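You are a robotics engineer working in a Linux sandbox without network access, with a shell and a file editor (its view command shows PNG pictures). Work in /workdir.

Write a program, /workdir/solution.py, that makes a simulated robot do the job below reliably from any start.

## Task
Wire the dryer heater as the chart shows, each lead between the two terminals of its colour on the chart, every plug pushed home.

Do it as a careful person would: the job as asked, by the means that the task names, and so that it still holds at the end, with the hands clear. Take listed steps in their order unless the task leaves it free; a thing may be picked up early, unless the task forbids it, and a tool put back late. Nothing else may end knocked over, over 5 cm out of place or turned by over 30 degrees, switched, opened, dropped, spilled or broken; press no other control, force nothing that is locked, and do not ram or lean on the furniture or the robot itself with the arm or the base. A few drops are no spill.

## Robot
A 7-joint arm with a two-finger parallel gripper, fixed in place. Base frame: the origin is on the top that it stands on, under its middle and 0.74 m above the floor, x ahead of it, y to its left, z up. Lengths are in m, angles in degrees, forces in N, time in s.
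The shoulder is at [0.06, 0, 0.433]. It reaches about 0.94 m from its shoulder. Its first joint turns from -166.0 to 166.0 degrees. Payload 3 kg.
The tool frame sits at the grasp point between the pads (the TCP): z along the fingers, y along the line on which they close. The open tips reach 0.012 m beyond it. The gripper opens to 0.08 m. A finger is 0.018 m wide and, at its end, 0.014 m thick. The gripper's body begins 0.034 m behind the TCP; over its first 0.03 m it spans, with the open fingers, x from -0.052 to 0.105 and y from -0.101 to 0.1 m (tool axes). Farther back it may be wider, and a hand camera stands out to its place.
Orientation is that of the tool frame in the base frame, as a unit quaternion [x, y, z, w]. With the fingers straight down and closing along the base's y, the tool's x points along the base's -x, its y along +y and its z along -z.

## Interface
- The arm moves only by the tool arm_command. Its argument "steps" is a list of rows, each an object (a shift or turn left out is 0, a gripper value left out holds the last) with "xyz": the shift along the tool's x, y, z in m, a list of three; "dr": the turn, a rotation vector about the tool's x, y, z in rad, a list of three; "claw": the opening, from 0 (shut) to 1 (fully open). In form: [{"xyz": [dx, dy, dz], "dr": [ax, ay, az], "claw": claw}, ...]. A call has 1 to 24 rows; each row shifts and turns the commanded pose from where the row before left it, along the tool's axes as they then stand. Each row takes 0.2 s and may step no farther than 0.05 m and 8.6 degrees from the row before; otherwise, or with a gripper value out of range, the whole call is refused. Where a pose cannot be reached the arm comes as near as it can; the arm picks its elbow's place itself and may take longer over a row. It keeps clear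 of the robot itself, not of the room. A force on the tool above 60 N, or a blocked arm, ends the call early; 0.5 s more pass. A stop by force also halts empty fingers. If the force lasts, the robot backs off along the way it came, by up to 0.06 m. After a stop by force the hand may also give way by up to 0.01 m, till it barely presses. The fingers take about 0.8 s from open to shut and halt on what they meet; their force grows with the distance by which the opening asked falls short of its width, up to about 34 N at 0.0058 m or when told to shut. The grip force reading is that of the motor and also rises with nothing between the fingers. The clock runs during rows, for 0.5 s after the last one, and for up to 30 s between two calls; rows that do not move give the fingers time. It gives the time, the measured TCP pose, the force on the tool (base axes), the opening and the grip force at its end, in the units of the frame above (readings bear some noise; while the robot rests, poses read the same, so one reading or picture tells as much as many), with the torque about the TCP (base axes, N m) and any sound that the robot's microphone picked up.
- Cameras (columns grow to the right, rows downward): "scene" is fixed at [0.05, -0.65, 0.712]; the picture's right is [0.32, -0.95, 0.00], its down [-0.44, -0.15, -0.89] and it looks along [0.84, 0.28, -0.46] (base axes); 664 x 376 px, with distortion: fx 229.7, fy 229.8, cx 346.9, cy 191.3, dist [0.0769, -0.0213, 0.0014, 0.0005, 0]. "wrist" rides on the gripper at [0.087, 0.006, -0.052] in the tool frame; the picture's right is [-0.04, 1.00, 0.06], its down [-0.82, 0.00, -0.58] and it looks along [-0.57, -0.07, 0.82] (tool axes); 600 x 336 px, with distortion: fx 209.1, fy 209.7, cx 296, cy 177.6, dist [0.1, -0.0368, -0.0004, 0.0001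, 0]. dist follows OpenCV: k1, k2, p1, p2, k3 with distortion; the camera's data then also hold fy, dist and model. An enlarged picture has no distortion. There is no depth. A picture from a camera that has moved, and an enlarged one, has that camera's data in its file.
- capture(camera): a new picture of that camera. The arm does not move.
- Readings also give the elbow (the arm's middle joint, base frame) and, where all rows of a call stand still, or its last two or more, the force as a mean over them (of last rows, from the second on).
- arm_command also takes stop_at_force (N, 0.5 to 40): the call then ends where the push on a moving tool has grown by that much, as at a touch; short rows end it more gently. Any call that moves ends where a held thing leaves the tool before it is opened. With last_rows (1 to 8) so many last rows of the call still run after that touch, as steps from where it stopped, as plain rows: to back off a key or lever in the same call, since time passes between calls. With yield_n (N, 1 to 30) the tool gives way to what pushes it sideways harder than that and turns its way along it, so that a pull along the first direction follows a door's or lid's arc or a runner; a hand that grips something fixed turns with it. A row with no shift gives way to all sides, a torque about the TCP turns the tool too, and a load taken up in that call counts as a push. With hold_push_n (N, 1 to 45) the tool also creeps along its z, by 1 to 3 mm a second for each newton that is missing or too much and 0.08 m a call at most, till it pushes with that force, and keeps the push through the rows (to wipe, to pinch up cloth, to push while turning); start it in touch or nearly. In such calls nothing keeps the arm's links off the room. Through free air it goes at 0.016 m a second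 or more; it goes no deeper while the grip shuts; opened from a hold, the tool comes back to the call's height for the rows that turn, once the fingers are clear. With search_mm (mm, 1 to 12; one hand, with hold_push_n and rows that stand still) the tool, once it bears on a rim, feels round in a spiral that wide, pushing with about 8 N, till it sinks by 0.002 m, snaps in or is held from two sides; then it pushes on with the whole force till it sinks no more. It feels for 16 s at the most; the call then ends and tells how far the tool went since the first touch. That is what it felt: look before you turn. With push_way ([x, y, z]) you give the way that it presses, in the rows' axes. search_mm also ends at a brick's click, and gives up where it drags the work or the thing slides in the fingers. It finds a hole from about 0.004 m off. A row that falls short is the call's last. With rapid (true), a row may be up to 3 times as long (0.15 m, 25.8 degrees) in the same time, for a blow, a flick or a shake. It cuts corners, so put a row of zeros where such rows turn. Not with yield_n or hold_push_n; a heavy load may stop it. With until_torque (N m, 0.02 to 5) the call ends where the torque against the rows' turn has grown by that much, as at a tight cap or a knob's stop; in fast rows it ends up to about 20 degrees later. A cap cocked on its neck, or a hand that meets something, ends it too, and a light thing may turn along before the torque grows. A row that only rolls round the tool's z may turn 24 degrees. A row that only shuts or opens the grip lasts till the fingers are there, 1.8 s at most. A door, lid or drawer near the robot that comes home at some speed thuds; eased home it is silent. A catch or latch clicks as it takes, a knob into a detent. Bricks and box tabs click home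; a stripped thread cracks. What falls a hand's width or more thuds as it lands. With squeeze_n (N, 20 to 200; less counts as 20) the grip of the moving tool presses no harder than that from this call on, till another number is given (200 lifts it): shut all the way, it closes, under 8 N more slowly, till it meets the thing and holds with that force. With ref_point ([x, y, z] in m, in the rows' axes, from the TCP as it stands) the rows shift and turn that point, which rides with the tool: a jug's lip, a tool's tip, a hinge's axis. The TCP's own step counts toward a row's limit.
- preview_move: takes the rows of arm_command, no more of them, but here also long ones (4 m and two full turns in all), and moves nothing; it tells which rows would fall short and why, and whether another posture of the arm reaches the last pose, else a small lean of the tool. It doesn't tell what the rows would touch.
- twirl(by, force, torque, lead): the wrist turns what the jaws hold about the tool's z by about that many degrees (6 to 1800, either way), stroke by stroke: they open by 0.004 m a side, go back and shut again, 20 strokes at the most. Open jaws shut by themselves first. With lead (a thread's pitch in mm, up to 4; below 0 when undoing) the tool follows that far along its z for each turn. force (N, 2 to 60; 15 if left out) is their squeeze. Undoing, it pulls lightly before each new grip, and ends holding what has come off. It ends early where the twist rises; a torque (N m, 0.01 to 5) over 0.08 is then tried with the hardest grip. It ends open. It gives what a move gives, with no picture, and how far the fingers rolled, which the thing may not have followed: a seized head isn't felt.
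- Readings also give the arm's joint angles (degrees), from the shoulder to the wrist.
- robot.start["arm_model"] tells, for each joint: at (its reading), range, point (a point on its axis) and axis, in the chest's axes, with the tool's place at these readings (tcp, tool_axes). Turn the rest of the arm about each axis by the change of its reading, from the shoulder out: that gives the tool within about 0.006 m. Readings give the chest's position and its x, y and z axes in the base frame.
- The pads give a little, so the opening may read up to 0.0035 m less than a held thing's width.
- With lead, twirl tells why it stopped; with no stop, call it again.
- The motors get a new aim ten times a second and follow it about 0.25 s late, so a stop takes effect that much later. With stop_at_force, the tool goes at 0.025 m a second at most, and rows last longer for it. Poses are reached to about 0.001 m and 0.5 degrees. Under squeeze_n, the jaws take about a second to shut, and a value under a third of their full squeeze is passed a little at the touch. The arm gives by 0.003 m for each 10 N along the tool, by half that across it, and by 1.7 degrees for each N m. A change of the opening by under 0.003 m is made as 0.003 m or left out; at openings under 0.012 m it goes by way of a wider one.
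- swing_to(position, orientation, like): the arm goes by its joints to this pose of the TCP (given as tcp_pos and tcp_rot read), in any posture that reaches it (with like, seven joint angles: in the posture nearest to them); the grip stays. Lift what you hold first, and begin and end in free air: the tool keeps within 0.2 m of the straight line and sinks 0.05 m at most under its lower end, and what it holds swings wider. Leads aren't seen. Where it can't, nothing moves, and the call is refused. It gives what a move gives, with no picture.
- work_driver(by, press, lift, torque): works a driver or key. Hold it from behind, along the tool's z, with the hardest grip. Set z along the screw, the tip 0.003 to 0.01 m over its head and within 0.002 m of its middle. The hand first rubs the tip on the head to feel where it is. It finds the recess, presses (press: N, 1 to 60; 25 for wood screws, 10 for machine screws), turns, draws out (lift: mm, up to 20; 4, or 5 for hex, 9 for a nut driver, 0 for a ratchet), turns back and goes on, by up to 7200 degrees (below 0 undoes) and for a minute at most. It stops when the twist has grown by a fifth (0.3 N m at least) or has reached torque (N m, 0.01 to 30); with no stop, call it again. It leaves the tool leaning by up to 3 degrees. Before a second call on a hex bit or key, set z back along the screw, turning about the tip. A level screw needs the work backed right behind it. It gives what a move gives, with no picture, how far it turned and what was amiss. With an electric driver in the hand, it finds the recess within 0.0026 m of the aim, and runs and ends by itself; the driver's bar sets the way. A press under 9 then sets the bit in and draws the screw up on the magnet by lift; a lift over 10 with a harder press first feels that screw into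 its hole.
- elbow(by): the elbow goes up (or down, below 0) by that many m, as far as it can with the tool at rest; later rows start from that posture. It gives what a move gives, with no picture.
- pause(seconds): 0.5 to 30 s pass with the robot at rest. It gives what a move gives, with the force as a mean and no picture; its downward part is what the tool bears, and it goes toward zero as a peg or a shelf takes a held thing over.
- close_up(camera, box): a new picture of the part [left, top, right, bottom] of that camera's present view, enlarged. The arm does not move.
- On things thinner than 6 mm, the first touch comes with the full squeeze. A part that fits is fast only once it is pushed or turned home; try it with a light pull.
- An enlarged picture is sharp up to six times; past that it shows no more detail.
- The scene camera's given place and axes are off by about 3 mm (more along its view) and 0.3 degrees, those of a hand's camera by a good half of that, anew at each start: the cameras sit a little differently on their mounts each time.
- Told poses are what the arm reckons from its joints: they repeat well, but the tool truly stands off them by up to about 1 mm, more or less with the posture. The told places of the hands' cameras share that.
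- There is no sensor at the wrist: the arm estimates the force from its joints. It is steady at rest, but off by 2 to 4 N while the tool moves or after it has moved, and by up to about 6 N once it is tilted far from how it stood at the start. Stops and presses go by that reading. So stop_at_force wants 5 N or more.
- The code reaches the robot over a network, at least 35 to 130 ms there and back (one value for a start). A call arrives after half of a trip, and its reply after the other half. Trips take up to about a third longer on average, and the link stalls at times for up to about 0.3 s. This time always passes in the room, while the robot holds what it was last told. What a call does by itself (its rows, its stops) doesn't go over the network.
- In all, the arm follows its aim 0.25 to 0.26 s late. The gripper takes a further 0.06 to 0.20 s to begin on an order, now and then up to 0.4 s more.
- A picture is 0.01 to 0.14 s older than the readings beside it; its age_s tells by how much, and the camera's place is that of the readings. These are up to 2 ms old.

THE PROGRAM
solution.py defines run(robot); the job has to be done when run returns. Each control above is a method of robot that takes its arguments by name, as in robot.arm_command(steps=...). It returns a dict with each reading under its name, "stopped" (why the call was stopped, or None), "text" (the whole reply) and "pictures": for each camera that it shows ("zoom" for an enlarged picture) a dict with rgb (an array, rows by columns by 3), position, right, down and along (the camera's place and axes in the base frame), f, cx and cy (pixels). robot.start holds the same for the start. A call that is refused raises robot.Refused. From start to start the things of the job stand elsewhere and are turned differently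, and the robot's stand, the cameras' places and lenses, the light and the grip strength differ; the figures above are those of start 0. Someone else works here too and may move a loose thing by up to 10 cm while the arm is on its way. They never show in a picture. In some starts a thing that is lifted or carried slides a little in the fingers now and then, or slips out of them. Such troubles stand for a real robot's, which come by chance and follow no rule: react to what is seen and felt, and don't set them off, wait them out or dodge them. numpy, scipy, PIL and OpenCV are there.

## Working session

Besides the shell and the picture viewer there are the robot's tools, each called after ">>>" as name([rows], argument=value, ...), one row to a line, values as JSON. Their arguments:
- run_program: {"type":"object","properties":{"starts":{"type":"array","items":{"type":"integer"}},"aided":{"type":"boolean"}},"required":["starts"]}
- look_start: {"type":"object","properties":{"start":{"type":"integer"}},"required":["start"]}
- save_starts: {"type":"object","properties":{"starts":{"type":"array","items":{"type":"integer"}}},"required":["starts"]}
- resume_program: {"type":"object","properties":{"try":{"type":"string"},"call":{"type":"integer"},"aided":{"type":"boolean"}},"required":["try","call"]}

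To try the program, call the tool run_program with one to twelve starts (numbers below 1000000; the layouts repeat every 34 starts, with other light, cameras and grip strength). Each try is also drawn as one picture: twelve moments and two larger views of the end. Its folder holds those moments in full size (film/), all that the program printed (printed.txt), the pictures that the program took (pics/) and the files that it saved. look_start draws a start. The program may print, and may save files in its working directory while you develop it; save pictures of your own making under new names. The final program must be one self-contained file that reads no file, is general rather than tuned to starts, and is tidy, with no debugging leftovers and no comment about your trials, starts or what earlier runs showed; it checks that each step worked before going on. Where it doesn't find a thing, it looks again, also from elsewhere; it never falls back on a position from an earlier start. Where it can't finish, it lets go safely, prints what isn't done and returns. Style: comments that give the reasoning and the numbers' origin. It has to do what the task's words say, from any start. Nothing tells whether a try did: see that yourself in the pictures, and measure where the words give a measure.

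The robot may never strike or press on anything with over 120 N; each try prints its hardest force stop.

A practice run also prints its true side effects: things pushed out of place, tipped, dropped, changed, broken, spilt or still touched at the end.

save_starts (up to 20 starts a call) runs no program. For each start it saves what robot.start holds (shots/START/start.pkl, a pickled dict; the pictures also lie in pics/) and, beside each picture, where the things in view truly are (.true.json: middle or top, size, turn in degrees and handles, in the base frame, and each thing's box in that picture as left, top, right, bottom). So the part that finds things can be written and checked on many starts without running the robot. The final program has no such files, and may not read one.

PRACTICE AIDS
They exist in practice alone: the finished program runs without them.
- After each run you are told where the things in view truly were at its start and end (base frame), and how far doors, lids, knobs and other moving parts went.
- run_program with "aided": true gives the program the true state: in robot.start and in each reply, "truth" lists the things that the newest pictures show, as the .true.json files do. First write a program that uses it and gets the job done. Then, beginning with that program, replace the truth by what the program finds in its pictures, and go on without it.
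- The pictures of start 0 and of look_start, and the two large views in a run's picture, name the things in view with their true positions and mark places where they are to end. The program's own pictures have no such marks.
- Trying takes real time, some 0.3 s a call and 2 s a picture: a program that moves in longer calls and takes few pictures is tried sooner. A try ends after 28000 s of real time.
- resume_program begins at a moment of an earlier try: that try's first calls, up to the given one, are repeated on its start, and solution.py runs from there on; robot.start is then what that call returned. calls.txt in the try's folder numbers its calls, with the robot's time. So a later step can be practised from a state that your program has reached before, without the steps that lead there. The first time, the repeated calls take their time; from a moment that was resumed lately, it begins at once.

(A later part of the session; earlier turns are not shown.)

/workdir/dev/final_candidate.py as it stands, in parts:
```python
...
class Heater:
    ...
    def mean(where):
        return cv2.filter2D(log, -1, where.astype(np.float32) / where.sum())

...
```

>>> run_program(starts=[1020,1021,1022,1023,1024,1025,1026,1027,1028,1029,1030,1031])

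```text
start 1020: the program ran to its end; ended at 895 s after 608 calls; force stops 0; side effects: none; picture: runs/053_start1020/film.png
truly, at the start (base frame, m): yellow lead middle [0.259, -0.015, 0.002]; yellow plug middle [0.264, 0.086, 0.005], turned -19.0 degrees; yellow plug middle [0.317, 0.068, 0.005], turned -19.0 degrees; black lead middle [0.474, -0.097, 0.004]; black plug middle [0.427, -0.003, 0.005], turned 16.0 degrees; black plug middle [0.48, 0.0, 0.006], turned 13.0 degrees; red lead middle [0.543, -0.042, 0.002]; red plug middle [0.573, 0.055, 0.005], turned -30.0 degrees; red plug middle [0.619, 0.024, 0.005], turned -33.0 degrees; blue lead middle [0.637, -0.085, 0.002]; blue plug middle [0.673, 0.01, 0.005], turned -36.0 degrees; blue plug middle [0.718, -0.023, 0.005], turned -36.0 degrees
truly, at the end (base frame, m): yellow lead middle [0.568, 0.005, 0.028]; yellow plug middle [0.635, 0.079, 0.041], turned -4.0 degrees; yellow plug middle [0.506, 0.086, 0.042], turned -2.0 degrees; black lead middle [0.467, 0.0, 0.021]; black plug middle [0.39, 0.092, 0.042], turned -3.0 degrees; black plug middle [0.554, 0.084, 0.042], turned -3.0 degrees; red lead middle [0.437, 0.0, 0.026]; red plug middle [0.472, 0.088, 0.042], turned -3.0 degrees; red plug middle [0.424, 0.09, 0.042], turned -3.0 degrees; blue lead middle [0.619, -0.007, 0.027]; blue plug middle [0.669, 0.077, 0.042], turned -3.0 degrees; blue plug middle [0.587, 0.082, 0.042], turned -2.0 degrees; wiring chart middle [0.435, 0.327, 0.135], turned -7.0 degrees
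All eight plugs are home.

start 1021: the program ran to its end; ended at 965 s after 679 calls; force stops 0; side effects: none; picture: runs/053_start1021/film.png
truly, at the start (base frame, m): yellow lead middle [0.336, -0.263, 0.0]; yellow plug middle [0.339, -0.161, 0.004], turned -17.0 degrees; yellow plug middle [0.392, -0.177, 0.004], turned -17.0 degrees; black lead middle [0.38, -0.134, 0.006]; black plug middle [0.385, -0.033, 0.004], turned -18.0 degrees; black plug middle [0.438, -0.051, 0.004], turned -18.0 degrees; red lead middle [0.46, -0.165, 0.001]; red plug middle [0.492, -0.068, 0.004], turned -34.0 degrees; red plug middle [0.538, -0.099, 0.004], turned -34.0 degrees; blue lead middle [0.776, -0.103, 0.001]; blue plug middle [0.731, -0.011, 0.004], turned 10.0 degrees; blue plug middle [0.786, 0.0, 0.004], turned 10.0 degrees
truly, at the end (base frame, m): yellow lead middle [0.507, -0.123, 0.023]; yellow plug middle [0.456, -0.023, 0.042], turned -8.0 degrees; yellow plug middle [0.59, -0.043, 0.042], turned -8.0 degrees; black lead middle [0.408, -0.105, 0.022]; black plug middle [0.337, -0.005, 0.042], turned -8.0 degrees; black plug middle [0.506, -0.03, 0.042], turned -9.0 degrees; red lead middle [0.38, -0.102, 0.031]; red plug middle [0.371, -0.01, 0.042], turned 171.0 degrees; red plug middle [0.421, -0.018, 0.042], turned 171.0 degrees; blue lead middle [0.568, -0.136, 0.022]; blue plug middle [0.54, -0.035, 0.042], turned -8.0 degrees; blue plug middle [0.625, -0.048, 0.042], turned -8.0 degrees; wiring chart middle [0.596, 0.222, 0.142], turned -20.0 degrees
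All eight plugs are home.

start 1022: the program ran to its end; ended at 785 s after 566 calls; force stops 0; side effects: none; picture: runs/053_start1022/film.png
truly, at the start (base frame, m): yellow lead middle [0.363, 0.232, -0.007]; yellow plug middle [0.261, 0.231, -0.004], turned 75.0 degrees; yellow plug middle [0.276, 0.285, -0.004], turned 75.0 degrees; black lead middle [0.314, 0.315, -0.007]; black plug middle [0.217, 0.357, -0.004], turned 40.0 degrees; black plug middle [0.26, 0.393, -0.004], turned 40.0 degrees; red lead middle [0.341, 0.444, -0.007]; red plug middle [0.266, 0.513, -0.004], turned 32.0 degrees; red plug middle [0.314, 0.542, -0.004], turned 32.0 degrees; blue lead middle [0.447, 0.584, -0.007]; blue plug middle [0.346, 0.601, -0.004], turned 65.0 degrees; blue plug middle [0.37, 0.651, -0.004], turned 65.0 degrees; wiring chart middle [-0.045, 0.564, 0.118], turned 62.0 degrees
truly, at the end (base frame, m): yellow lead middle [0.297, 0.479, 0.02]; yellow plug middle [0.263, 0.573, 0.034], turned 59.0 degrees; yellow plug middle [0.195, 0.457, 0.034], turned 60.0 degrees; black lead middle [0.256, 0.389, 0.013]; black plug middle [0.135, 0.354, 0.034], turned 60.0 degrees; black plug middle [0.22, 0.5, 0.034], turned 60.0 degrees; red lead middle [0.248, 0.356, 0.018]; red plug middle [0.153, 0.383, 0.034], turned 60.0 degrees; red plug middle [0.178, 0.427, 0.034], turned 60.0 degrees; blue lead middle [0.341, 0.517, 0.017]; blue plug middle [0.238, 0.53, 0.034], turned 60.0 degrees; blue plug middle [0.28, 0.603, 0.034], turned 60.0 degrees; wiring chart middle [-0.045, 0.564, 0.118], turned 62.0 degrees
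All eight plugs are home.

start 1023: the program ran to its end; ended at 981 s after 656 calls; force stops 0; side effects: none; picture: runs/053_start1023/film.png
truly, at the start (base frame, m): yellow lead middle [0.378, -0.053, 0.001]; yellow plug middle [0.336, 0.039, 0.004], turned 9.0 degrees; yellow plug middle [0.391, 0.048, 0.004], turned 9.0 degrees; black lead middle [0.493, -0.063, 0.001]; black plug middle [0.434, 0.02, 0.004], turned 19.0 degrees; black plug middle [0.487, 0.038, 0.004], turned 19.0 degrees; red lead middle [0.606, -0.088, 0.002]; red plug middle [0.585, 0.011, 0.004], turned -3.0 degrees; red plug middle [0.64, 0.007, 0.004], turned -4.0 degrees; blue lead middle [0.586, -0.009, 0.001]; blue plug middle [0.568, 0.091, 0.004], turned -6.0 degrees; blue plug middle [0.624, 0.085, 0.004], turned -6.0 degrees; wiring chart middle [0.602, 0.374, 0.138], turned -1.0 degrees
truly, at the end (base frame, m): yellow lead middle [0.567, 0.023, 0.026]; yellow plug middle [0.618, 0.109, 0.04], turned 8.0 degrees; yellow plug middle [0.489, 0.09, 0.04], turned 9.0 degrees; black lead middle [0.469, -0.003, 0.024]; black plug middle [0.374, 0.072, 0.041], turned 9.0 degrees; black plug middle [0.537, 0.097, 0.04], turned 8.0 degrees; red lead middle [0.442, -0.007, 0.021]; red plug middle [0.455, 0.084, 0.04], turned 8.0 degrees; red plug middle [0.407, 0.077, 0.04], turned 9.0 degrees; blue lead middle [0.626, 0.015, 0.021]; blue plug middle [0.57, 0.102, 0.04], turned 9.0 degrees; blue plug middle [0.652, 0.114, 0.04], turned 9.0 degrees; wiring chart middle [0.602, 0.374, 0.138], turned -1.0 degrees
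All eight plugs are home.

start 1024: the program ran to its end; ended at 1166 s after 795 calls; force stops 0; side effects: none; picture: runs/053_start1024/film.png
truly, at the start (base frame, m): yellow lead middle [0.39, -0.014, 0.0]; yellow plug middle [0.335, 0.072, 0.003], turned 17.0 degrees; yellow plug middle [0.389, 0.088, 0.003], turned 17.0 degrees; black lead middle [0.47, -0.01, 0.0]; black plug middle [0.468, 0.092, 0.003], turned -14.0 degrees; black plug middle [0.521, 0.079, 0.003], turned -18.0 degrees; red lead middle [0.551, 0.022, 0.0]; red plug middle [0.567, 0.123, 0.003], turned -25.0 degrees; red plug middle [0.618, 0.099, 0.003], turned -25.0 degrees; blue lead middle [0.768, -0.031, 0.0]; blue plug middle [0.699, 0.045, 0.003], turned 26.0 degrees; blue plug middle [0.749, 0.07, 0.003], turned 26.0 degrees; wiring chart middle [0.452, 0.42, 0.14], turned 14.0 degrees
truly, at the end (base frame, m): yellow lead middle [0.581, 0.085, 0.027]; yellow plug middle [0.635, 0.171, 0.041], turned 7.0 degrees; yellow plug middle [0.502, 0.154, 0.041], turned 8.0 degrees; black lead middle [0.469, 0.066, 0.029]; black plug middle [0.384, 0.139, 0.041], turned -172.0 degrees; black plug middle [0.551, 0.161, 0.041], turned 7.0 degrees; red lead middle [0.456, 0.053, 0.019]; red plug middle [0.418, 0.143, 0.041], turned 7.0 degrees; red plug middle [0.468, 0.15, 0.041], turned 7.0 degrees; blue lead middle [0.638, 0.076, 0.02]; blue plug middle [0.586, 0.165, 0.041], turned 7.0 degrees; blue plug middle [0.669, 0.176, 0.041], turned 7.0 degrees; wiring chart middle [0.452, 0.42, 0.14], turned 14.0 degrees
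All eight plugs are home.

start 1025: the program ran to its end; ended at 891 s after 648 calls; force stops 0; side effects: none; picture: runs/053_start1025/film.png
truly, at the start (base frame, m): yellow lead middle [0.465, 0.598, -0.004]; yellow plug middle [0.555, 0.548, 0.0], turned -135.0 degrees; yellow plug middle [0.515, 0.509, 0.0], turned -135.0 degrees; black lead middle [0.36, 0.549, -0.004]; black plug middle [0.443, 0.488, 0.0], turned -142.0 degrees; black plug middle [0.398, 0.454, 0.0], turned -142.0 degrees; red lead middle [0.245, 0.437, -0.003]; red plug middle [0.344, 0.41, 0.0], turned -120.0 degrees; red plug middle [0.317, 0.362, 0.0], turned -120.0 degrees; blue lead middle [0.185, 0.398, -0.003]; blue plug middle [0.219, 0.305, 0.0], turned -177.0 degrees; blue plug middle [0.162, 0.293, 0.0], turned -178.0 degrees
truly, at the end (base frame, m): yellow lead middle [0.316, 0.391, 0.025]; yellow plug middle [0.323, 0.286, 0.038], turned -136.0 degrees; yellow plug middle [0.422, 0.384, 0.038], turned -135.0 degrees; black lead middle [0.386, 0.471, 0.018]; black plug middle [0.51, 0.471, 0.038], turned -135.0 degrees; black plug middle [0.385, 0.348, 0.038], turned -136.0 degrees; red lead middle [0.406, 0.482, 0.023]; red plug middle [0.485, 0.446, 0.038], turned -136.0 degrees; red plug middle [0.448, 0.409, 0.038], turned -135.0 degrees; blue lead middle [0.263, 0.361, 0.018]; blue plug middle [0.36, 0.323, 0.038], turned -135.0 degrees; blue plug middle [0.297, 0.261, 0.038], turned -136.0 degrees
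All eight plugs are home.

start 1026: the program ran to its end; ended at 736 s after 535 calls; force stops 0; side effects: none; picture: runs/053_start1026/film.png
truly, at the start (base frame, m): yellow lead middle [0.222, -0.1, -0.002]; yellow plug middle [0.217, 0.002, 0.001], turned -13.0 degrees; yellow plug middle [0.271, -0.011, 0.001], turned -13.0 degrees; black lead middle [0.422, -0.011, -0.002]; black plug middle [0.339, 0.048, 0.001], turned 39.0 degrees; black plug middle [0.383, 0.083, 0.001], turned 38.0 degrees; red lead middle [0.484, -0.059, -0.001]; red plug middle [0.475, 0.042, 0.001], turned -8.0 degrees; red plug middle [0.53, 0.032, 0.001], turned -13.0 degrees; blue lead middle [0.666, -0.016, -0.002]; blue plug middle [0.648, 0.085, 0.001], turned -6.0 degrees; blue plug middle [0.704, 0.08, 0.001], turned -6.0 degrees; wiring chart middle [0.329, 0.354, 0.131], turned 12.0 degrees
truly, at the end (base frame, m): yellow lead middle [0.518, 0.065, 0.026]; yellow plug middle [0.566, 0.156, 0.039], turned 12.0 degrees; yellow plug middle [0.434, 0.127, 0.039], turned 13.0 degrees; black lead middle [0.402, 0.119, 0.084]; black plug middle [0.317, 0.101, 0.039], turned 13.0 degrees; black plug middle [0.483, 0.137, 0.039], turned 13.0 degrees; red lead middle [0.395, 0.021, 0.019]; red plug middle [0.35, 0.108, 0.039], turned 12.0 degrees; red plug middle [0.4, 0.119, 0.039], turned 13.0 degrees; blue lead middle [0.578, 0.061, 0.019]; blue plug middle [0.517, 0.145, 0.039], turned 12.0 degrees; blue plug middle [0.6, 0.163, 0.039], turned 12.0 degrees; wiring chart middle [0.329, 0.354, 0.131], turned 12.0 degrees
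All eight plugs are home.

start 1027: the program ran to its end; ended at 640 s after 432 calls; force stops 0; side effects: none; picture: runs/053_start1027/film.png
truly, at the start (base frame, m): yellow lead middle [0.34, 0.193, -0.001]; yellow plug middle [0.239, 0.18, 0.002], turned 81.0 degrees; yellow plug middle [0.248, 0.236, 0.002], turned 81.0 degrees; black lead middle [0.419, 0.304, -0.001]; black plug middle [0.325, 0.344, 0.002], turned 51.0 degrees; black plug middle [0.36, 0.387, 0.002], turned 51.0 degrees; red lead middle [0.514, 0.421, 0.001]; red plug middle [0.415, 0.419, 0.002], turned 75.0 degrees; red plug middle [0.422, 0.468, 0.002], turned 75.0 degrees; blue lead middle [0.529, 0.447, -0.001]; blue plug middle [0.448, 0.512, 0.002], turned 36.0 degrees; blue plug middle [0.495, 0.541, 0.002], turned 38.0 degrees; wiring chart middle [0.058, 0.591, 0.128], turned 39.0 degrees
truly, at the end (base frame, m): yellow lead middle [0.371, 0.431, 0.025]; yellow plug middle [0.355, 0.531, 0.039], turned 48.0 degrees; yellow plug middle [0.267, 0.43, 0.039], turned 49.0 degrees; black lead middle [0.31, 0.346, 0.018]; black plug middle [0.189, 0.341, 0.039], turned 49.0 degrees; black plug middle [0.3, 0.467, 0.039], turned 48.0 degrees; red lead middle [0.3, 0.322, 0.02]; red plug middle [0.212, 0.367, 0.039], turned 49.0 degrees; red plug middle [0.244, 0.404, 0.039], turned 49.0 degrees; blue lead middle [0.421, 0.461, 0.022]; blue plug middle [0.322, 0.493, 0.039], turned 49.0 degrees; blue plug middle [0.377, 0.557, 0.039], turned 49.0 degrees; wiring chart middle [0.058, 0.591, 0.128], turned 39.0 degrees
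All eight plugs are home.

start 1028: the program ran to its end; ended at 897 s after 590 calls; force stops 0; side effects: none; picture: runs/053_start1028/film.png
truly, at the start (base frame, m): yellow lead middle [0.297, 0.001, -0.005]; yellow plug middle [0.314, 0.101, -0.002], turned -26.0 degrees; yellow plug middle [0.365, 0.077, -0.002], turned -26.0 degrees; black lead middle [0.497, -0.024, -0.005]; black plug middle [0.468, 0.075, -0.002], turned 0.0 degrees; black plug middle [0.524, 0.075, -0.002], turned 0.0 degrees; red lead middle [0.584, -0.054, -0.005]; red plug middle [0.558, 0.045, -0.002], turned -2.0 degrees; red plug middle [0.614, 0.044, -0.002], turned -2.0 degrees; blue lead middle [0.83, 0.092, -0.005]; blue plug middle [0.753, 0.16, -0.002], turned 32.0 degrees; blue plug middle [0.801, 0.19, -0.002], turned 32.0 degrees
truly, at the end (base frame, m): yellow lead middle [0.572, 0.038, 0.019]; yellow plug middle [0.499, 0.124, 0.036], turned 5.0 degrees; yellow plug middle [0.635, 0.136, 0.036], turned 5.0 degrees; black lead middle [0.472, 0.032, 0.021]; black plug middle [0.379, 0.114, 0.036], turned 5.0 degrees; black plug middle [0.549, 0.129, 0.036], turned 5.0 degrees; red lead middle [0.449, 0.029, 0.015]; red plug middle [0.464, 0.121, 0.036], turned 5.0 degrees; red plug middle [0.414, 0.117, 0.036], turned 6.0 degrees; blue lead middle [0.635, 0.041, 0.016]; blue plug middle [0.584, 0.132, 0.036], turned 5.0 degrees; blue plug middle [0.669, 0.14, 0.036], turned 5.0 degrees; wiring chart middle [0.574, 0.351, 0.123], turned 0.0 degrees
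All eight plugs are home.

start 1029: the program ran to its end; ended at 1062 s after 696 calls; force stops 0; side effects: none; picture: runs/053_start1029/film.png
truly, at the start (base frame, m): yellow lead middle [0.206, -0.025, -0.002]; yellow plug middle [0.167, 0.067, 0.0], turned 7.0 degrees; yellow plug middle [0.218, 0.077, 0.001], turned 6.0 degrees; black lead middle [0.236, -0.013, -0.002]; black plug middle [0.277, 0.085, 0.0], turned -36.0 degrees; black plug middle [0.318, 0.043, 0.0], turned -37.0 degrees; red lead middle [0.54, -0.037, -0.001]; red plug middle [0.495, 0.054, 0.0], turned 6.0 degrees; red plug middle [0.55, 0.06, 0.0], turned 6.0 degrees; blue lead middle [0.537, -0.114, -0.003]; blue plug middle [0.508, -0.016, 0.0], turned 1.0 degrees; blue plug middle [0.564, -0.015, 0.0], turned 1.0 degrees; wiring chart middle [0.359, 0.399, 0.125], turned 18.0 degrees
truly, at the end (base frame, m): yellow lead middle [0.485, 0.035, 0.02]; yellow plug middle [0.413, 0.126, 0.038], turned 1.0 degrees; yellow plug middle [0.55, 0.128, 0.038], turned 1.0 degrees; black lead middle [0.377, 0.048, 0.033]; black plug middle [0.464, 0.127, 0.038], turned 0.0 degrees; black plug middle [0.292, 0.124, 0.038], turned 1.0 degrees; red lead middle [0.361, 0.032, 0.018]; red plug middle [0.327, 0.125, 0.038], turned 1.0 degrees; red plug middle [0.378, 0.125, 0.038], turned 1.0 degrees; blue lead middle [0.543, 0.032, 0.018]; blue plug middle [0.499, 0.127, 0.038], turned 1.0 degrees; blue plug middle [0.585, 0.128, 0.038], turned 1.0 degrees; wiring chart middle [0.359, 0.399, 0.125], turned 18.0 degrees
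All eight plugs are home.

start 1030: the program ran to its end; ended at 815 s after 572 calls; force stops 0; side effects: none; picture: runs/053_start1030/film.png
truly, at the start (base frame, m): yellow lead middle [0.207, -0.277, -0.003]; yellow plug middle [0.24, -0.182, 0.0], turned -35.0 degrees; yellow plug middle [0.286, -0.214, 0.0], turned -35.0 degrees; black lead middle [0.249, -0.356, -0.003]; black plug middle [0.311, -0.276, 0.0], turned -54.0 degrees; black plug middle [0.344, -0.321, 0.0], turned -54.0 degrees; red lead middle [0.367, -0.459, -0.003]; red plug middle [0.392, -0.361, 0.0], turned -31.0 degrees; red plug middle [0.44, -0.39, 0.0], turned -31.0 degrees; blue lead middle [0.551, -0.515, -0.003]; blue plug middle [0.578, -0.417, 0.0], turned -31.0 degrees; blue plug middle [0.626, -0.446, 0.0], turned -31.0 degrees
truly, at the end (base frame, m): yellow lead middle [0.404, -0.36, 0.023]; yellow plug middle [0.5, -0.339, 0.037], turned -40.0 degrees; yellow plug middle [0.4, -0.257, 0.036], turned -38.0 degrees; black lead middle [0.319, -0.305, 0.02]; black plug middle [0.311, -0.184, 0.037], turned -39.0 degrees; black plug middle [0.437, -0.287, 0.036], turned -39.0 degrees; red lead middle [0.298, -0.288, 0.017]; red plug middle [0.374, -0.236, 0.036], turned -40.0 degrees; red plug middle [0.336, -0.205, 0.036], turned -39.0 degrees; blue lead middle [0.434, -0.407, 0.017]; blue plug middle [0.463, -0.308, 0.036], turned -39.0 degrees; blue plug middle [0.526, -0.36, 0.036], turned -40.0 degrees; wiring chart middle [0.501, 0.02, 0.134], turned -45.0 degrees
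All eight plugs are home.

start 1031: the program ran to its end; ended at 781 s after 526 calls; force stops 0; side effects: none; picture: runs/053_start1031/film.png
truly, at the start (base frame, m): yellow lead middle [0.018, -0.358, -0.001]; yellow plug middle [0.108, -0.309, 0.003], turned -77.0 degrees; yellow plug middle [0.12, -0.363, 0.003], turned -77.0 degrees; black lead middle [0.206, -0.382, 0.0]; black plug middle [0.282, -0.313, 0.003], turned -64.0 degrees; black plug middle [0.307, -0.363, 0.003], turned -64.0 degrees; red lead middle [0.208, -0.515, 0.0]; red plug middle [0.285, -0.447, 0.003], turned -65.0 degrees; red plug middle [0.309, -0.497, 0.003], turned -65.0 degrees; blue lead middle [0.356, -0.595, 0.0]; blue plug middle [0.454, -0.563, 0.003], turned -88.0 degrees; blue plug middle [0.456, -0.619, 0.003], turned -88.0 degrees; wiring chart middle [0.47, -0.143, 0.124], turned -44.0 degrees
truly, at the end (base frame, m): yellow lead middle [0.297, -0.456, 0.031]; yellow plug middle [0.397, -0.473, 0.042], turned -60.0 degrees; yellow plug middle [0.327, -0.353, 0.042], turned -59.0 degrees; black lead middle [0.233, -0.366, 0.021]; black plug middle [0.264, -0.247, 0.042], turned -59.0 degrees; black plug middle [0.353, -0.397, 0.042], turned -60.0 degrees; red lead middle [0.216, -0.343, 0.026]; red plug middle [0.308, -0.322, 0.042], turned -60.0 degrees; red plug middle [0.282, -0.277, 0.042], turned -59.0 degrees; blue lead middle [0.309, -0.51, 0.022]; blue plug middle [0.371, -0.428, 0.042], turned -60.0 degrees; blue plug middle [0.416, -0.504, 0.042], turned -59.0 degrees; wiring chart middle [0.47, -0.143, 0.124], turned -44.0 degrees
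All eight plugs are home.
```

```bash
cd /workdir; cat > dev/line2 <<'EOF'
#!/usr/bin/env python3
# stdin: start, then x y (mm) of the plugs in the order yellow, black, red, blue
import sys,numpy as np
for l in sys.stdin:
    s,*v=l.split();p=np.array(v,float).reshape(8,2);p-=p.mean(0);a,n=np.linalg.svd(p)[2]
    o=''.join('YYKKRRBB'[k] for k in np.argsort(p@a));print(s,'%.1f'%abs(p@n).max(),'ok' if 'KRRYKBYB' in (o,o[::-1]) else o,end=' | ')
EOF
chmod +x dev/line2; dev/line2 <<'EOF'
1020 635 79 506 86 390 92 554 84 472 88 424 90 669 77 587 82
1021 456 -23 590 -43 337 -5 506 -30 371 -10 421 -18 540 -35 625 -48
1022 263 573 195 457 135 354 220 500 153 383 178 427 238 530 280 603
1023 618 109 489 90 374 72 537 97 455 84 407 77 570 102 652 114
1024 635 171 502 154 384 139 551 161 418 143 468 150 586 165 669 176
1025 323 286 422 384 510 471 385 348 485 446 448 409 360 323 297 261
1026 566 156 434 127 317 101 483 137 350 108 400 119 517 145 600 163
1027 355 531 267 430 189 341 300 467 212 367 244 404 322 493 377 557
1028 499 124 635 136 379 114 549 129 464 121 414 117 584 132 669 140
1029 413 126 550 128 464 127 292 124 327 125 378 125 499 127 585 128
1030 500 -339 400 -257 311 -184 437 -287 374 -236 336 -205 463 -308 526 -360
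1031 397 -473 327 -353 264 -247 353 -397 308 -322 282 -277 371 -428 416 -504
EOF
head -c 600 runs/053_start1026/calls.txt; grep -lE "thud" runs/053_*/calls.txt
```

```text
1020 0.5 ok | 1021 0.4 ok | 1022 0.6 ok | 1023 0.5 ok | 1024 0.5 ok | 1025 0.4 ok | 1026 0.4 ok | 1027 0.6 ok | 1028 0.5 ok | 1029 0.4 ok | 1030 0.4 ok | 1031 0.4 ok | 1 0.8 s arm_command
2 2.3 s arm_command
3 3.4 s pause
4 3.5 s close_up
5 5.1 s arm_command
6 6.2 s pause
7 6.3 s close_up
8 10.5 s swing_to
9 11.5 s pause
10 11.6 s close_up
11 13.0 s swing_to
12 14.1 s pause
13 14.2 s close_up
14 15.5 s swing_to
15 16.6 s pause
16 16.7 s close_up
17 18.4 s swing_to
18 19.4 s pause
19 19.5 s close_up
20 20.7 s swing_to
21 21.7 s pause
22 21.8 s close_up
23 22.9 s swing_to
24 24.0 s pause
25 24.1 s close_up
26 25.2 s swing_to
27 26.3 s pause
28 26.3 s close_up
29 28.4 s swing_to
30 29.5 s pause
31 29.6 s close_up
32 31.7 s swing_to
33 32.8 s pause
34 32.8 s clo
```

>>> run_program(starts=[1032,1033,1034,1035,1036,1037,1038,1039,1040,1041,1042])

```text
start 1032: the program ran to its end; ended at 685 s after 459 calls; force stops 0; side effects: none; picture: runs/054_start1032/film.png
truly, at the start (base frame, m): yellow lead middle [0.289, 0.189, -0.005]; yellow plug middle [0.23, 0.272, -0.002], turned 20.0 degrees; yellow plug middle [0.282, 0.291, -0.002], turned 20.0 degrees; black lead middle [0.3, 0.381, -0.005]; black plug middle [0.199, 0.372, -0.002], turned 80.0 degrees; black plug middle [0.208, 0.427, -0.002], turned 79.0 degrees; red lead middle [0.334, 0.464, -0.005]; red plug middle [0.253, 0.525, -0.002], turned 37.0 degrees; red plug middle [0.298, 0.558, -0.002], turned 36.0 degrees; blue lead middle [0.469, 0.574, -0.005]; blue plug middle [0.367, 0.57, -0.002], turned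 76.0 degrees; blue plug middle [0.38, 0.624, -0.002], turned 76.0 degrees
truly, at the end (base frame, m): yellow lead middle [0.304, 0.49, 0.022]; yellow plug middle [0.274, 0.587, 0.035], turned 56.0 degrees; yellow plug middle [0.201, 0.476, 0.035], turned 57.0 degrees; black lead middle [0.255, 0.399, 0.015]; black plug middle [0.136, 0.377, 0.035], turned 57.0 degrees; black plug middle [0.228, 0.517, 0.035], turned 56.0 degrees; red lead middle [0.247, 0.373, 0.016]; red plug middle [0.154, 0.405, 0.035], turned 57.0 degrees; red plug middle [0.182, 0.447, 0.035], turned 56.0 degrees; blue lead middle [0.349, 0.527, 0.018]; blue plug middle [0.247, 0.546, 0.035], turned 57.0 degrees; blue plug middle [0.293, 0.616, 0.035], turned 57.0 degrees; wiring chart middle [-0.009, 0.693, 0.132], turned 62.0 degrees
All eight plugs are home.

start 1033: the program ran to its end; ended at 819 s after 527 calls; force stops 0; side effects: none; picture: runs/054_start1033/film.png
truly, at the start (base frame, m): yellow lead middle [0.339, -0.004, 0.001]; yellow plug middle [0.281, 0.079, 0.004], turned 20.0 degrees; yellow plug middle [0.333, 0.096, 0.004], turned 20.0 degrees; black lead middle [0.333, 0.108, 0.001]; black plug middle [0.351, 0.208, 0.004], turned -26.0 degrees; black plug middle [0.401, 0.183, 0.004], turned -26.0 degrees; red lead middle [0.535, 0.11, 0.001]; red plug middle [0.469, 0.187, 0.004], turned 24.0 degrees; red plug middle [0.52, 0.21, 0.004], turned 24.0 degrees; blue lead middle [0.651, 0.078, 0.001]; blue plug middle [0.679, 0.176, 0.004], turned -32.0 degrees; blue plug middle [0.726, 0.146, 0.004], turned -32.0 degrees; wiring chart middle [0.5, 0.551, 0.128], turned 9.0 degrees
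truly, at the end (base frame, m): yellow lead middle [0.536, 0.155, 0.023]; yellow plug middle [0.46, 0.238, 0.04], turned 7.0 degrees; yellow plug middle [0.588, 0.254, 0.04], turned 7.0 degrees; black lead middle [0.428, 0.159, 0.038]; black plug middle [0.507, 0.244, 0.04], turned 7.0 degrees; black plug middle [0.346, 0.224, 0.04], turned 7.0 degrees; red lead middle [0.415, 0.138, 0.02]; red plug middle [0.379, 0.228, 0.04], turned 7.0 degrees; red plug middle [0.427, 0.234, 0.04], turned 7.0 degrees; blue lead middle [0.592, 0.159, 0.021]; blue plug middle [0.541, 0.248, 0.04], turned 7.0 degrees; blue plug middle [0.621, 0.258, 0.04], turned 7.0 degrees; wiring chart middle [0.5, 0.551, 0.128], turned 9.0 degrees
All eight plugs are home.

start 1034: the program ran to its end; ended at 1135 s after 850 calls; force stops 0; side effects: none; picture: runs/054_start1034/film.png
truly, at the start (base frame, m): yellow lead middle [0.668, 0.193, -0.001]; yellow plug middle [0.707, 0.098, 0.002], turned -173.0 degrees; yellow plug middle [0.651, 0.091, 0.002], turned -173.0 degrees; black lead middle [0.61, 0.049, -0.001]; black plug middle [0.664, -0.039, 0.002], turned -164.0 degrees; black plug middle [0.61, -0.055, 0.002], turned -164.0 degrees; red lead middle [0.443, 0.039, 0.0]; red plug middle [0.513, -0.036, 0.002], turned -152.0 degrees; red plug middle [0.464, -0.06, 0.002], turned -154.0 degrees; blue lead middle [0.367, 0.062, 0.0]; blue plug middle [0.367, -0.036, 0.002], turned 160.0 degrees; blue plug middle [0.313, -0.03, 0.002], turned 165.0 degrees
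truly, at the end (base frame, m): yellow lead middle [0.47, 0.004, 0.034]; yellow plug middle [0.405, -0.078, 0.042], turned -177.0 degrees; yellow plug middle [0.546, -0.071, 0.042], turned -177.0 degrees; black lead middle [0.578, 0.017, 0.021]; black plug middle [0.67, -0.066, 0.042], turned -177.0 degrees; black plug middle [0.493, -0.074, 0.042], turned -177.0 degrees; red lead middle [0.556, -0.008, 0.024]; red plug middle [0.634, -0.067, 0.042], turned -177.0 degrees; red plug middle [0.582, -0.07, 0.042], turned -178.0 degrees; blue lead middle [0.444, -0.018, 0.02]; blue plug middle [0.457, -0.076, 0.042], turned -176.0 degrees; blue plug middle [0.369, -0.08, 0.042], turned -178.0 degrees; wiring chart middle [0.42, -0.35, 0.134], turned 165.0 degrees
All eight plugs are home.

start 1035: the program ran to its end; ended at 828 s after 596 calls; force stops 0; side effects: none; picture: runs/054_start1035/film.png
truly, at the start (base frame, m): yellow lead middle [0.361, 0.131, -0.007]; yellow plug middle [0.26, 0.139, -0.004], turned 70.0 degrees; yellow plug middle [0.279, 0.191, -0.004], turned 70.0 degrees; black lead middle [0.473, 0.207, -0.007]; black plug middle [0.374, 0.231, -0.004], turned 60.0 degrees; black plug middle [0.402, 0.28, -0.004], turned 60.0 degrees; red lead middle [0.53, 0.292, -0.007]; red plug middle [0.462, 0.369, -0.004], turned 25.0 degrees; red plug middle [0.513, 0.393, -0.004], turned 25.0 degrees; blue lead middle [0.6, 0.388, -0.007]; blue plug middle [0.545, 0.475, -0.004], turned 16.0 degrees; blue plug middle [0.599, 0.491, -0.004], turned 16.0 degrees; wiring chart middle [0.245, 0.645, 0.12], turned 24.0 degrees
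truly, at the end (base frame, m): yellow lead middle [0.467, 0.317, 0.02]; yellow plug middle [0.479, 0.418, 0.034], turned 34.0 degrees; yellow plug middle [0.366, 0.342, 0.034], turned 34.0 degrees; black lead middle [0.384, 0.25, 0.014]; black plug middle [0.265, 0.275, 0.034], turned 34.0 degrees; black plug middle [0.408, 0.37, 0.034], turned 33.0 degrees; red lead middle [0.368, 0.229, 0.014]; red plug middle [0.294, 0.295, 0.034], turned 34.0 degrees; red plug middle [0.336, 0.323, 0.034], turned 34.0 degrees; blue lead middle [0.519, 0.339, 0.02]; blue plug middle [0.508, 0.437, 0.034], turned 33.0 degrees; blue plug middle [0.437, 0.39, 0.034], turned 34.0 degrees
All eight plugs are home.

start 1036: the program ran to its end; ended at 898 s after 592 calls; force stops 0; side effects: none; picture: runs/054_start1036/film.png
truly, at the start (base frame, m): yellow lead middle [0.244, 0.228, -0.003]; yellow plug middle [0.16, 0.286, 0.0], turned 39.0 degrees; yellow plug middle [0.203, 0.322, 0.0], turned 39.0 degrees; black lead middle [0.338, 0.294, -0.003]; black plug middle [0.253, 0.351, 0.0], turned 40.0 degrees; black plug middle [0.296, 0.387, 0.0], turned 40.0 degrees; red lead middle [0.445, 0.386, -0.003]; red plug middle [0.376, 0.461, 0.0], turned 27.0 degrees; red plug middle [0.426, 0.486, 0.0], turned 27.0 degrees; blue lead middle [0.556, 0.521, -0.003]; blue plug middle [0.455, 0.541, 0.0], turned 63.0 degrees; blue plug middle [0.481, 0.591, 0.0], turned 63.0 degrees; wiring chart middle [0.068, 0.572, 0.127], turned 60.0 degrees
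truly, at the end (base frame, m): yellow lead middle [0.376, 0.428, 0.02]; yellow plug middle [0.362, 0.528, 0.038], turned 48.0 degrees; yellow plug middle [0.272, 0.425, 0.038], turned 50.0 degrees; black lead middle [0.315, 0.341, 0.019]; black plug middle [0.192, 0.334, 0.038], turned 49.0 degrees; black plug middle [0.305, 0.463, 0.038], turned 48.0 degrees; red lead middle [0.305, 0.318, 0.02]; red plug middle [0.215, 0.36, 0.038], turned 49.0 degrees; red plug middle [0.249, 0.399, 0.038], turned 49.0 degrees; blue lead middle [0.428, 0.458, 0.019]; blue plug middle [0.328, 0.49, 0.038], turned 49.0 degrees; blue plug middle [0.385, 0.554, 0.038], turned 49.0 degrees; wiring chart middle [0.068, 0.572, 0.127], turned 60.0 degrees
All eight plugs are home.

start 1037: the program ran to its end; ended at 904 s after 629 calls; force stops 0; side effects: none; picture: runs/054_start1037/film.png
truly, at the start (base frame, m): yellow lead middle [0.201, 0.18, 0.0]; yellow plug middle [0.117, 0.238, 0.003], turned 40.0 degrees; yellow plug middle [0.159, 0.274, 0.003], turned 40.0 degrees; black lead middle [0.409, 0.244, 0.0]; black plug middle [0.312, 0.279, 0.003], turned 54.0 degrees; black plug middle [0.345, 0.324, 0.003], turned 54.0 degrees; red lead middle [0.494, 0.36, 0.0]; red plug middle [0.393, 0.381, 0.003], turned 62.0 degrees; red plug middle [0.419, 0.43, 0.003], turned 62.0 degrees; blue lead middle [0.519, 0.591, 0.0]; blue plug middle [0.427, 0.635, 0.003], turned 49.0 degrees; blue plug middle [0.464, 0.677, 0.003], turned 49.0 degrees
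truly, at the end (base frame, m): yellow lead middle [0.379, 0.418, 0.026]; yellow plug middle [0.362, 0.518, 0.041], turned 50.0 degrees; yellow plug middle [0.274, 0.414, 0.041], turned 51.0 degrees; black lead middle [0.251, 0.349, 0.04]; black plug middle [0.307, 0.452, 0.041], turned 49.0 degrees; black plug middle [0.197, 0.321, 0.041], turned 50.0 degrees; red lead middle [0.304, 0.308, 0.023]; red plug middle [0.252, 0.386, 0.041], turned 49.0 degrees; red plug middle [0.219, 0.348, 0.041], turned 50.0 degrees; blue lead middle [0.429, 0.45, 0.021]; blue plug middle [0.329, 0.479, 0.041], turned 50.0 degrees; blue plug middle [0.384, 0.545, 0.041], turned 50.0 degrees; wiring chart middle [0.146, 0.659, 0.127], turned 45.0 degrees
All eight plugs are home.

start 1038: the program ran to its end; ended at 746 s after 512 calls; force stops 0; side effects: none; picture: runs/054_start1038/film.png
truly, at the start (base frame, m): yellow lead middle [0.317, 0.218, -0.006]; yellow plug middle [0.22, 0.25, -0.003], turned 56.0 degrees; yellow plug middle [0.251, 0.296, -0.003], turned 56.0 degrees; black lead middle [0.336, 0.339, -0.006]; black plug middle [0.241, 0.38, -0.003], turned 51.0 degrees; black plug middle [0.276, 0.423, -0.003], turned 51.0 degrees; red lead middle [0.384, 0.476, -0.006]; red plug middle [0.282, 0.47, -0.003], turned 77.0 degrees; red plug middle [0.294, 0.525, -0.003], turned 77.0 degrees; blue lead middle [0.475, 0.502, -0.006]; blue plug middle [0.41, 0.583, -0.003], turned 24.0 degrees; blue plug middle [0.462, 0.604, -0.003], turned 22.0 degrees
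truly, at the end (base frame, m): yellow lead middle [0.318, 0.463, 0.021]; yellow plug middle [0.289, 0.56, 0.036], turned 56.0 degrees; yellow plug middle [0.213, 0.443, 0.036], turned 57.0 degrees; black lead middle [0.267, 0.364, 0.019]; black plug middle [0.145, 0.339, 0.036], turned 57.0 degrees; black plug middle [0.241, 0.487, 0.036], turned 57.0 degrees; red lead middle [0.251, 0.338, 0.015]; red plug middle [0.193, 0.413, 0.036], turned 57.0 degrees; red plug middle [0.165, 0.369, 0.036], turned 58.0 degrees; blue lead middle [0.365, 0.501, 0.016]; blue plug middle [0.261, 0.517, 0.036], turned 57.0 degrees; blue plug middle [0.309, 0.591, 0.036], turned 57.0 degrees; wiring chart middle [0.074, 0.666, 0.13], turned 53.0 degrees
All eight plugs are home.

start 1039: the program ran to its end; ended at 874 s after 615 calls; force stops 0; side effects: none; picture: runs/054_start1039/film.png
truly, at the start (base frame, m): yellow lead middle [0.111, -0.247, 0.002]; yellow plug middle [0.166, -0.161, 0.005], turned -49.0 degrees; yellow plug middle [0.203, -0.204, 0.005], turned -49.0 degrees; black lead middle [0.221, -0.402, 0.004]; black plug middle [0.287, -0.325, 0.005], turned -57.0 degrees; black plug middle [0.32, -0.372, 0.006], turned -60.0 degrees; red lead middle [0.3, -0.378, 0.002]; red plug middle [0.374, -0.308, 0.005], turned -62.0 degrees; red plug middle [0.4, -0.357, 0.005], turned -63.0 degrees; blue lead middle [0.55, -0.47, 0.002]; blue plug middle [0.541, -0.369, 0.005], turned -11.0 degrees; blue plug middle [0.596, -0.379, 0.005], turned -11.0 degrees; wiring chart middle [0.623, -0.132, 0.137], turned -52.0 degrees
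truly, at the end (base frame, m): yellow lead middle [0.381, -0.344, 0.03]; yellow plug middle [0.481, -0.322, 0.043], turned -38.0 degrees; yellow plug middle [0.376, -0.24, 0.042], turned -37.0 degrees; black lead middle [0.36, -0.235, 0.087]; black plug middle [0.283, -0.168, 0.042], turned -38.0 degrees; black plug middle [0.415, -0.271, 0.042], turned -38.0 degrees; red lead middle [0.271, -0.278, 0.023]; red plug middle [0.31, -0.189, 0.042], turned -38.0 degrees; red plug middle [0.349, -0.219, 0.042], turned -38.0 degrees; blue lead middle [0.416, -0.392, 0.023]; blue plug middle [0.442, -0.292, 0.042], turned -38.0 degrees; blue plug middle [0.508, -0.343, 0.042], turned -38.0 degrees; wiring chart middle [0.623, -0.132, 0.137], turned -52.0 degrees
All eight plugs are home.

start 1040: the program ran to its end; ended at 803 s after 535 calls; force stops 0; side effects: none; picture: runs/054_start1040/film.png
truly, at the start (base frame, m): yellow lead middle [0.35, 0.07, -0.005]; yellow plug middle [0.315, 0.166, -0.002], turned 4.0 degrees; yellow plug middle [0.371, 0.17, -0.002], turned 4.0 degrees; black lead middle [0.464, 0.118, -0.005]; black plug middle [0.445, 0.218, -0.002], turned -5.0 degrees; black plug middle [0.501, 0.213, -0.002], turned -5.0 degrees; red lead middle [0.63, 0.07, -0.005]; red plug middle [0.583, 0.16, -0.002], turned 12.0 degrees; red plug middle [0.637, 0.171, -0.002], turned 12.0 degrees; blue lead middle [0.683, 0.165, -0.005]; blue plug middle [0.652, 0.262, -0.002], turned 2.0 degrees; blue plug middle [0.708, 0.264, -0.002], turned 2.0 degrees
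truly, at the end (base frame, m): yellow lead middle [0.568, 0.176, 0.019]; yellow plug middle [0.485, 0.254, 0.036], turned 11.0 degrees; yellow plug middle [0.615, 0.279, 0.035], turned 11.0 degrees; black lead middle [0.467, 0.16, 0.016]; black plug middle [0.369, 0.231, 0.035], turned 12.0 degrees; black plug middle [0.533, 0.263, 0.035], turned 10.0 degrees; red lead middle [0.444, 0.149, 0.017]; red plug middle [0.402, 0.237, 0.035], turned 11.0 degrees; red plug middle [0.451, 0.247, 0.035], turned 11.0 degrees; blue lead middle [0.625, 0.184, 0.016]; blue plug middle [0.567, 0.27, 0.035], turned 11.0 degrees; blue plug middle [0.649, 0.286, 0.035], turned 11.0 degrees; wiring chart middle [0.506, 0.544, 0.134], turned 2.0 degrees
All eight plugs are home.

start 1041: the program ran to its end; ended at 845 s after 613 calls; force stops 0; side effects: none; picture: runs/054_start1041/film.png
truly, at the start (base frame, m): yellow lead middle [0.189, 0.13, -0.002]; yellow plug middle [0.189, 0.232, 0.001], turned -16.0 degrees; yellow plug middle [0.243, 0.217, 0.001], turned -16.0 degrees; black lead middle [0.378, 0.026, -0.002]; black plug middle [0.368, 0.128, 0.001], turned -10.0 degrees; black plug middle [0.423, 0.118, 0.001], turned -10.0 degrees; red lead middle [0.52, 0.049, -0.002]; red plug middle [0.46, 0.132, 0.001], turned 20.0 degrees; red plug middle [0.513, 0.151, 0.001], turned 20.0 degrees; blue lead middle [0.746, 0.201, -0.002]; blue plug middle [0.72, 0.3, 0.001], turned -1.0 degrees; blue plug middle [0.776, 0.299, 0.001], turned -1.0 degrees
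truly, at the end (base frame, m): yellow lead middle [0.189, 0.13, -0.002]; yellow plug middle [0.189, 0.232, 0.001], turned -16.0 degrees; yellow plug middle [0.243, 0.217, 0.001], turned -16.0 degrees; black lead middle [0.452, 0.137, 0.022]; black plug middle [0.344, 0.201, 0.039], turned 14.0 degrees; black plug middle [0.511, 0.243, 0.039], turned 14.0 degrees; red lead middle [0.431, 0.127, 0.014]; red plug middle [0.378, 0.209, 0.039], turned 14.0 degrees; red plug middle [0.428, 0.222, 0.039], turned 14.0 degrees; blue lead middle [0.611, 0.17, 0.019]; blue plug middle [0.546, 0.252, 0.039], turned 14.0 degrees; blue plug middle [0.63, 0.273, 0.039], turned 15.0 degrees; wiring chart middle [0.394, 0.473, 0.128], turned 20.0 degrees
Stopped because no lead was found that the hand can take. Terminals still to be wired: [4, 7]

start 1042: the program ran to its end; ended at 814 s after 542 calls; force stops 0; side effects: none; picture: runs/054_start1042/film.png
truly, at the start (base frame, m): yellow lead middle [0.356, 0.223, -0.005]; yellow plug middle [0.257, 0.244, -0.002], turned 62.0 degrees; yellow plug middle [0.283, 0.294, -0.002], turned 62.0 degrees; black lead middle [0.335, 0.324, -0.003]; black plug middle [0.238, 0.357, -0.002], turned 57.0 degrees; black plug middle [0.27, 0.402, -0.001], turned 53.0 degrees; red lead middle [0.345, 0.382, -0.005]; red plug middle [0.284, 0.464, -0.002], turned 21.0 degrees; red plug middle [0.336, 0.482, -0.002], turned 21.0 degrees; blue lead middle [0.443, 0.517, -0.005]; blue plug middle [0.352, 0.563, -0.002], turned 47.0 degrees; blue plug middle [0.39, 0.604, -0.002], turned 47.0 degrees
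truly, at the end (base frame, m): yellow lead middle [0.347, 0.464, 0.024]; yellow plug middle [0.319, 0.561, 0.035], turned 55.0 degrees; yellow plug middle [0.243, 0.454, 0.035], turned 56.0 degrees; black lead middle [0.296, 0.375, 0.015]; black plug middle [0.176, 0.358, 0.035], turned 55.0 degrees; black plug middle [0.271, 0.493, 0.035], turned 54.0 degrees; red lead middle [0.287, 0.354, 0.017]; red plug middle [0.195, 0.386, 0.035], turned 54.0 degrees; red plug middle [0.224, 0.426, 0.035], turned 55.0 degrees; blue lead middle [0.392, 0.5, 0.016]; blue plug middle [0.291, 0.521, 0.035], turned 55.0 degrees; blue plug middle [0.338, 0.589, 0.035], turned 55.0 degrees; wiring chart middle [0.132, 0.699, 0.122], turned 54.0 degrees
All eight plugs are home.
```

View /workdir/runs/054_start1041/film.png

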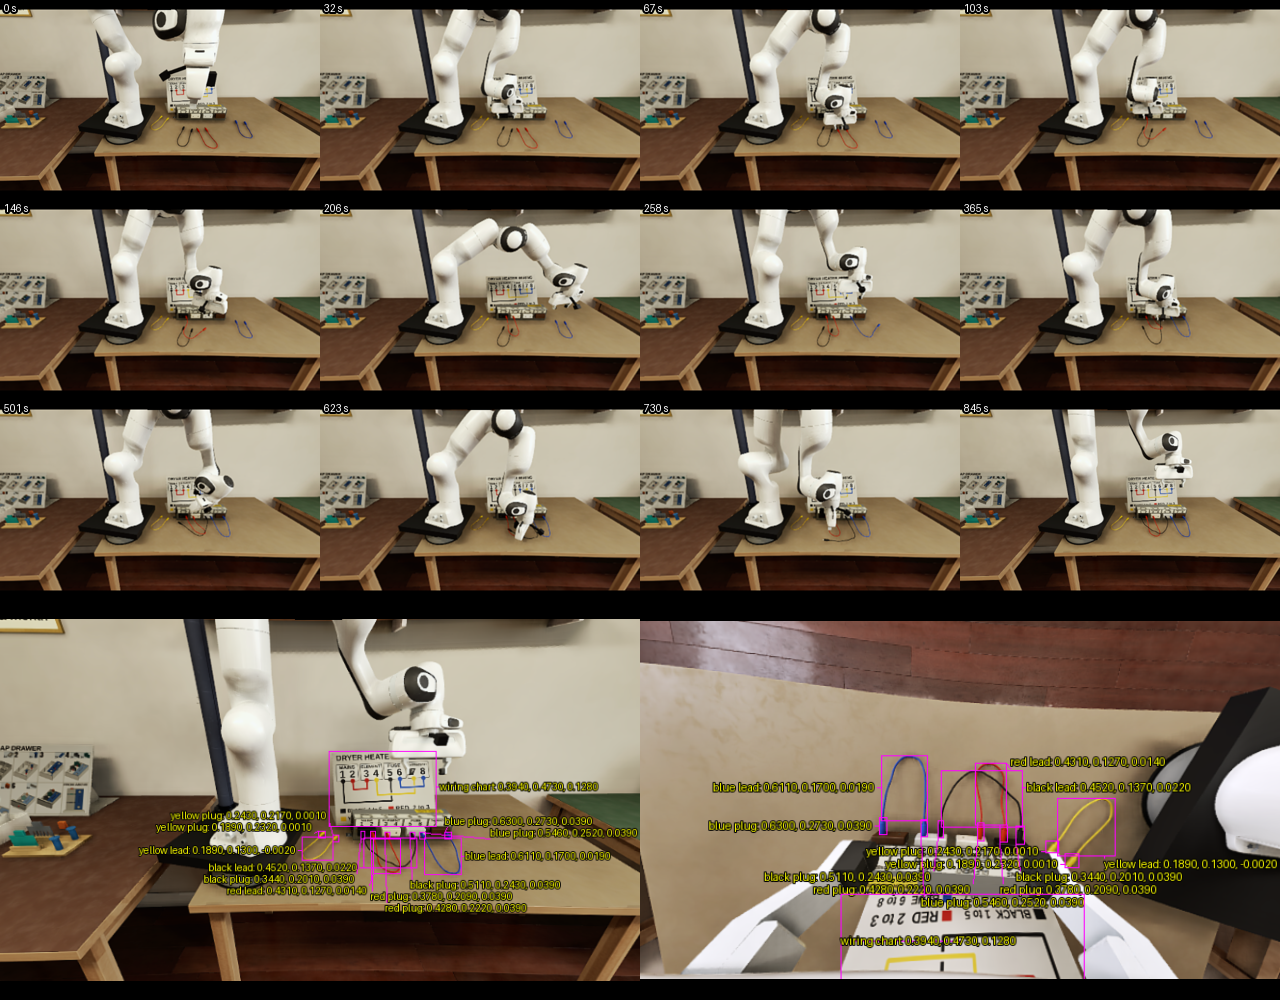

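```bash
cd /workdir; dev/line2 <<'EOF'
1032 274 587 201 476 136 377 228 517 154 405 182 447 247 546 293 616
1033 460 238 588 254 507 244 346 224 379 228 427 234 541 248 621 258
1034 405 -78 546 -71 670 -66 493 -74 634 -67 582 -70 457 -76 369 -80
1035 479 418 366 342 265 275 408 370 294 295 336 323 508 437 437 390
1036 362 528 272 425 192 334 305 463 215 360 249 399 328 490 385 554
1037 362 518 274 414 307 452 197 321 252 386 219 348 329 479 384 545
1038 289 560 213 443 145 339 241 487 193 413 165 369 261 517 309 591
1039 481 -322 376 -240 283 -168 415 -271 310 -189 349 -219 442 -292 508 -343
1040 485 254 615 279 369 231 533 263 402 237 451 247 567 270 649 286
1042 319 561 243 454 176 358 271 493 195 386 224 426 291 521 338 589
EOF
dev/mk; dev/tx runs/052_start327 | cut -c1-160
```

```text
1032 0.2 ok | 1033 0.1 ok | 1034 0.5 ok | 1035 0.4 ok | 1036 0.5 ok | 1037 0.6 ok | 1038 0.3 ok | 1039 0.2 ok | 1040 0.3 ok | 1042 0.4 ok | == 052_start327
 S S |
 @58 red [-50 -112] c3.98 z5.5 y6 p-0.5 0.79 T-0.6 -6.0 G10.4 VIA -184 ENTER 2 [-0.3 10.3 -0.1] PUSH 14.6 6N snap S S |
 @123 red [-6 -100] s10 c-2.95 z5.8 y-47 p0.0 0.81 B 10 0 0.0 T-0.3 -6.1 G10.4 ENTER 3 [-0 10.7 0.5] PUSH 13.1 7N snap S S |
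 @170 blue [241 -10] s30 l10 c1.38 z4.7 y-15 p0.7 0.74 B 30 10 0.0 T-0.5 -5.2 G10.4 ENTER 6 [-0.3 10.8 -0.6] PUSH 10.8 -4N snap S S |
 @217 blue [256 -44] s-10 l-4 c-2.61 z5.1 y-49 p2.1 0.73 B -20 0 0.0 T-0.7 -5.6 G10.4 ENTER 8 [-0.2 8.5 0.4] PUSH 13.3 14N snap S S |
 @269 yellow [-293 -78] d117 s140 l12 c4.21 CORD 1 -4 0.78 FAILED S S |
 @300 black [-93 -116] c3.71 cl0.40 z5.9 y-25 p0.3 0.91 4 T-0.6 -6.5 G10.4 ENTER 5 [-0 1.8 -0.3] SEARCH [-0.3 14.8 0.9] it sank and PUSH 14.8 3N snap S S |
 @349 black [-138 -78] s-30 l10 c-2.55 z6 y39 p-0.9 0.92 B -30 10 0.0 T-0.5 -6.6 G10.4 ENTER 1 [-0.2 9.6 0.3] PUSH 12.0 9N snap S S |
 @403 yellow [-308 -91] d137 s140 l12 c4.99 CORD 1 -4 0.73 B 140 12 0.0 T-0.6 -2.2 G2.2 LAY [-58 -261] -147 S |
 @461 yellow [-92 -219] d87 c4.24 CORD 0 0 0.85 T-0.9 -6.5 G1.5 LAY [-216 -238] 6 S | yel4/5 yel7/6
 CHECK snap . . . . . . . . S END None 11 |
```

>>> run_program(starts=[1041])

```text
start 1041: the program ran to its end; ended at 633 s after 469 calls; force stops 1, the hardest at 60 N; side effects: none; picture: runs/055_start1041/film.png
truly, at the start (base frame, m): yellow lead middle [0.189, 0.13, -0.002]; yellow plug middle [0.189, 0.232, 0.001], turned -16.0 degrees; yellow plug middle [0.243, 0.217, 0.001], turned -16.0 degrees; black lead middle [0.378, 0.026, -0.002]; black plug middle [0.368, 0.128, 0.001], turned -10.0 degrees; black plug middle [0.423, 0.118, 0.001], turned -10.0 degrees; red lead middle [0.52, 0.049, -0.002]; red plug middle [0.46, 0.132, 0.001], turned 20.0 degrees; red plug middle [0.513, 0.151, 0.001], turned 20.0 degrees; blue lead middle [0.746, 0.201, -0.002]; blue plug middle [0.72, 0.3, 0.001], turned -1.0 degrees; blue plug middle [0.776, 0.299, 0.001], turned -1.0 degrees
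truly, at the end (base frame, m): yellow lead middle [0.189, 0.13, -0.002]; yellow plug middle [0.189, 0.232, 0.001], turned -16.0 degrees; yellow plug middle [0.243, 0.217, 0.001], turned -16.0 degrees; black lead middle [0.444, 0.136, 0.021]; black plug middle [0.344, 0.2, 0.039], turned 15.0 degrees; black plug middle [0.511, 0.243, 0.039], turned 14.0 degrees; red lead middle [0.439, 0.128, 0.017]; red plug middle [0.378, 0.209, 0.039], turned 14.0 degrees; red plug middle [0.428, 0.222, 0.039], turned 15.0 degrees; blue lead middle [0.611, 0.17, 0.02]; blue plug middle [0.546, 0.252, 0.039], turned 14.0 degrees; blue plug middle [0.63, 0.273, 0.039], turned 15.0 degrees; wiring chart middle [0.394, 0.473, 0.128], turned 20.0 degrees
Stopped because no lead was found that the hand can take. Terminals still to be wired: [4, 7]
rounds 8
real 616 cpu 53
```

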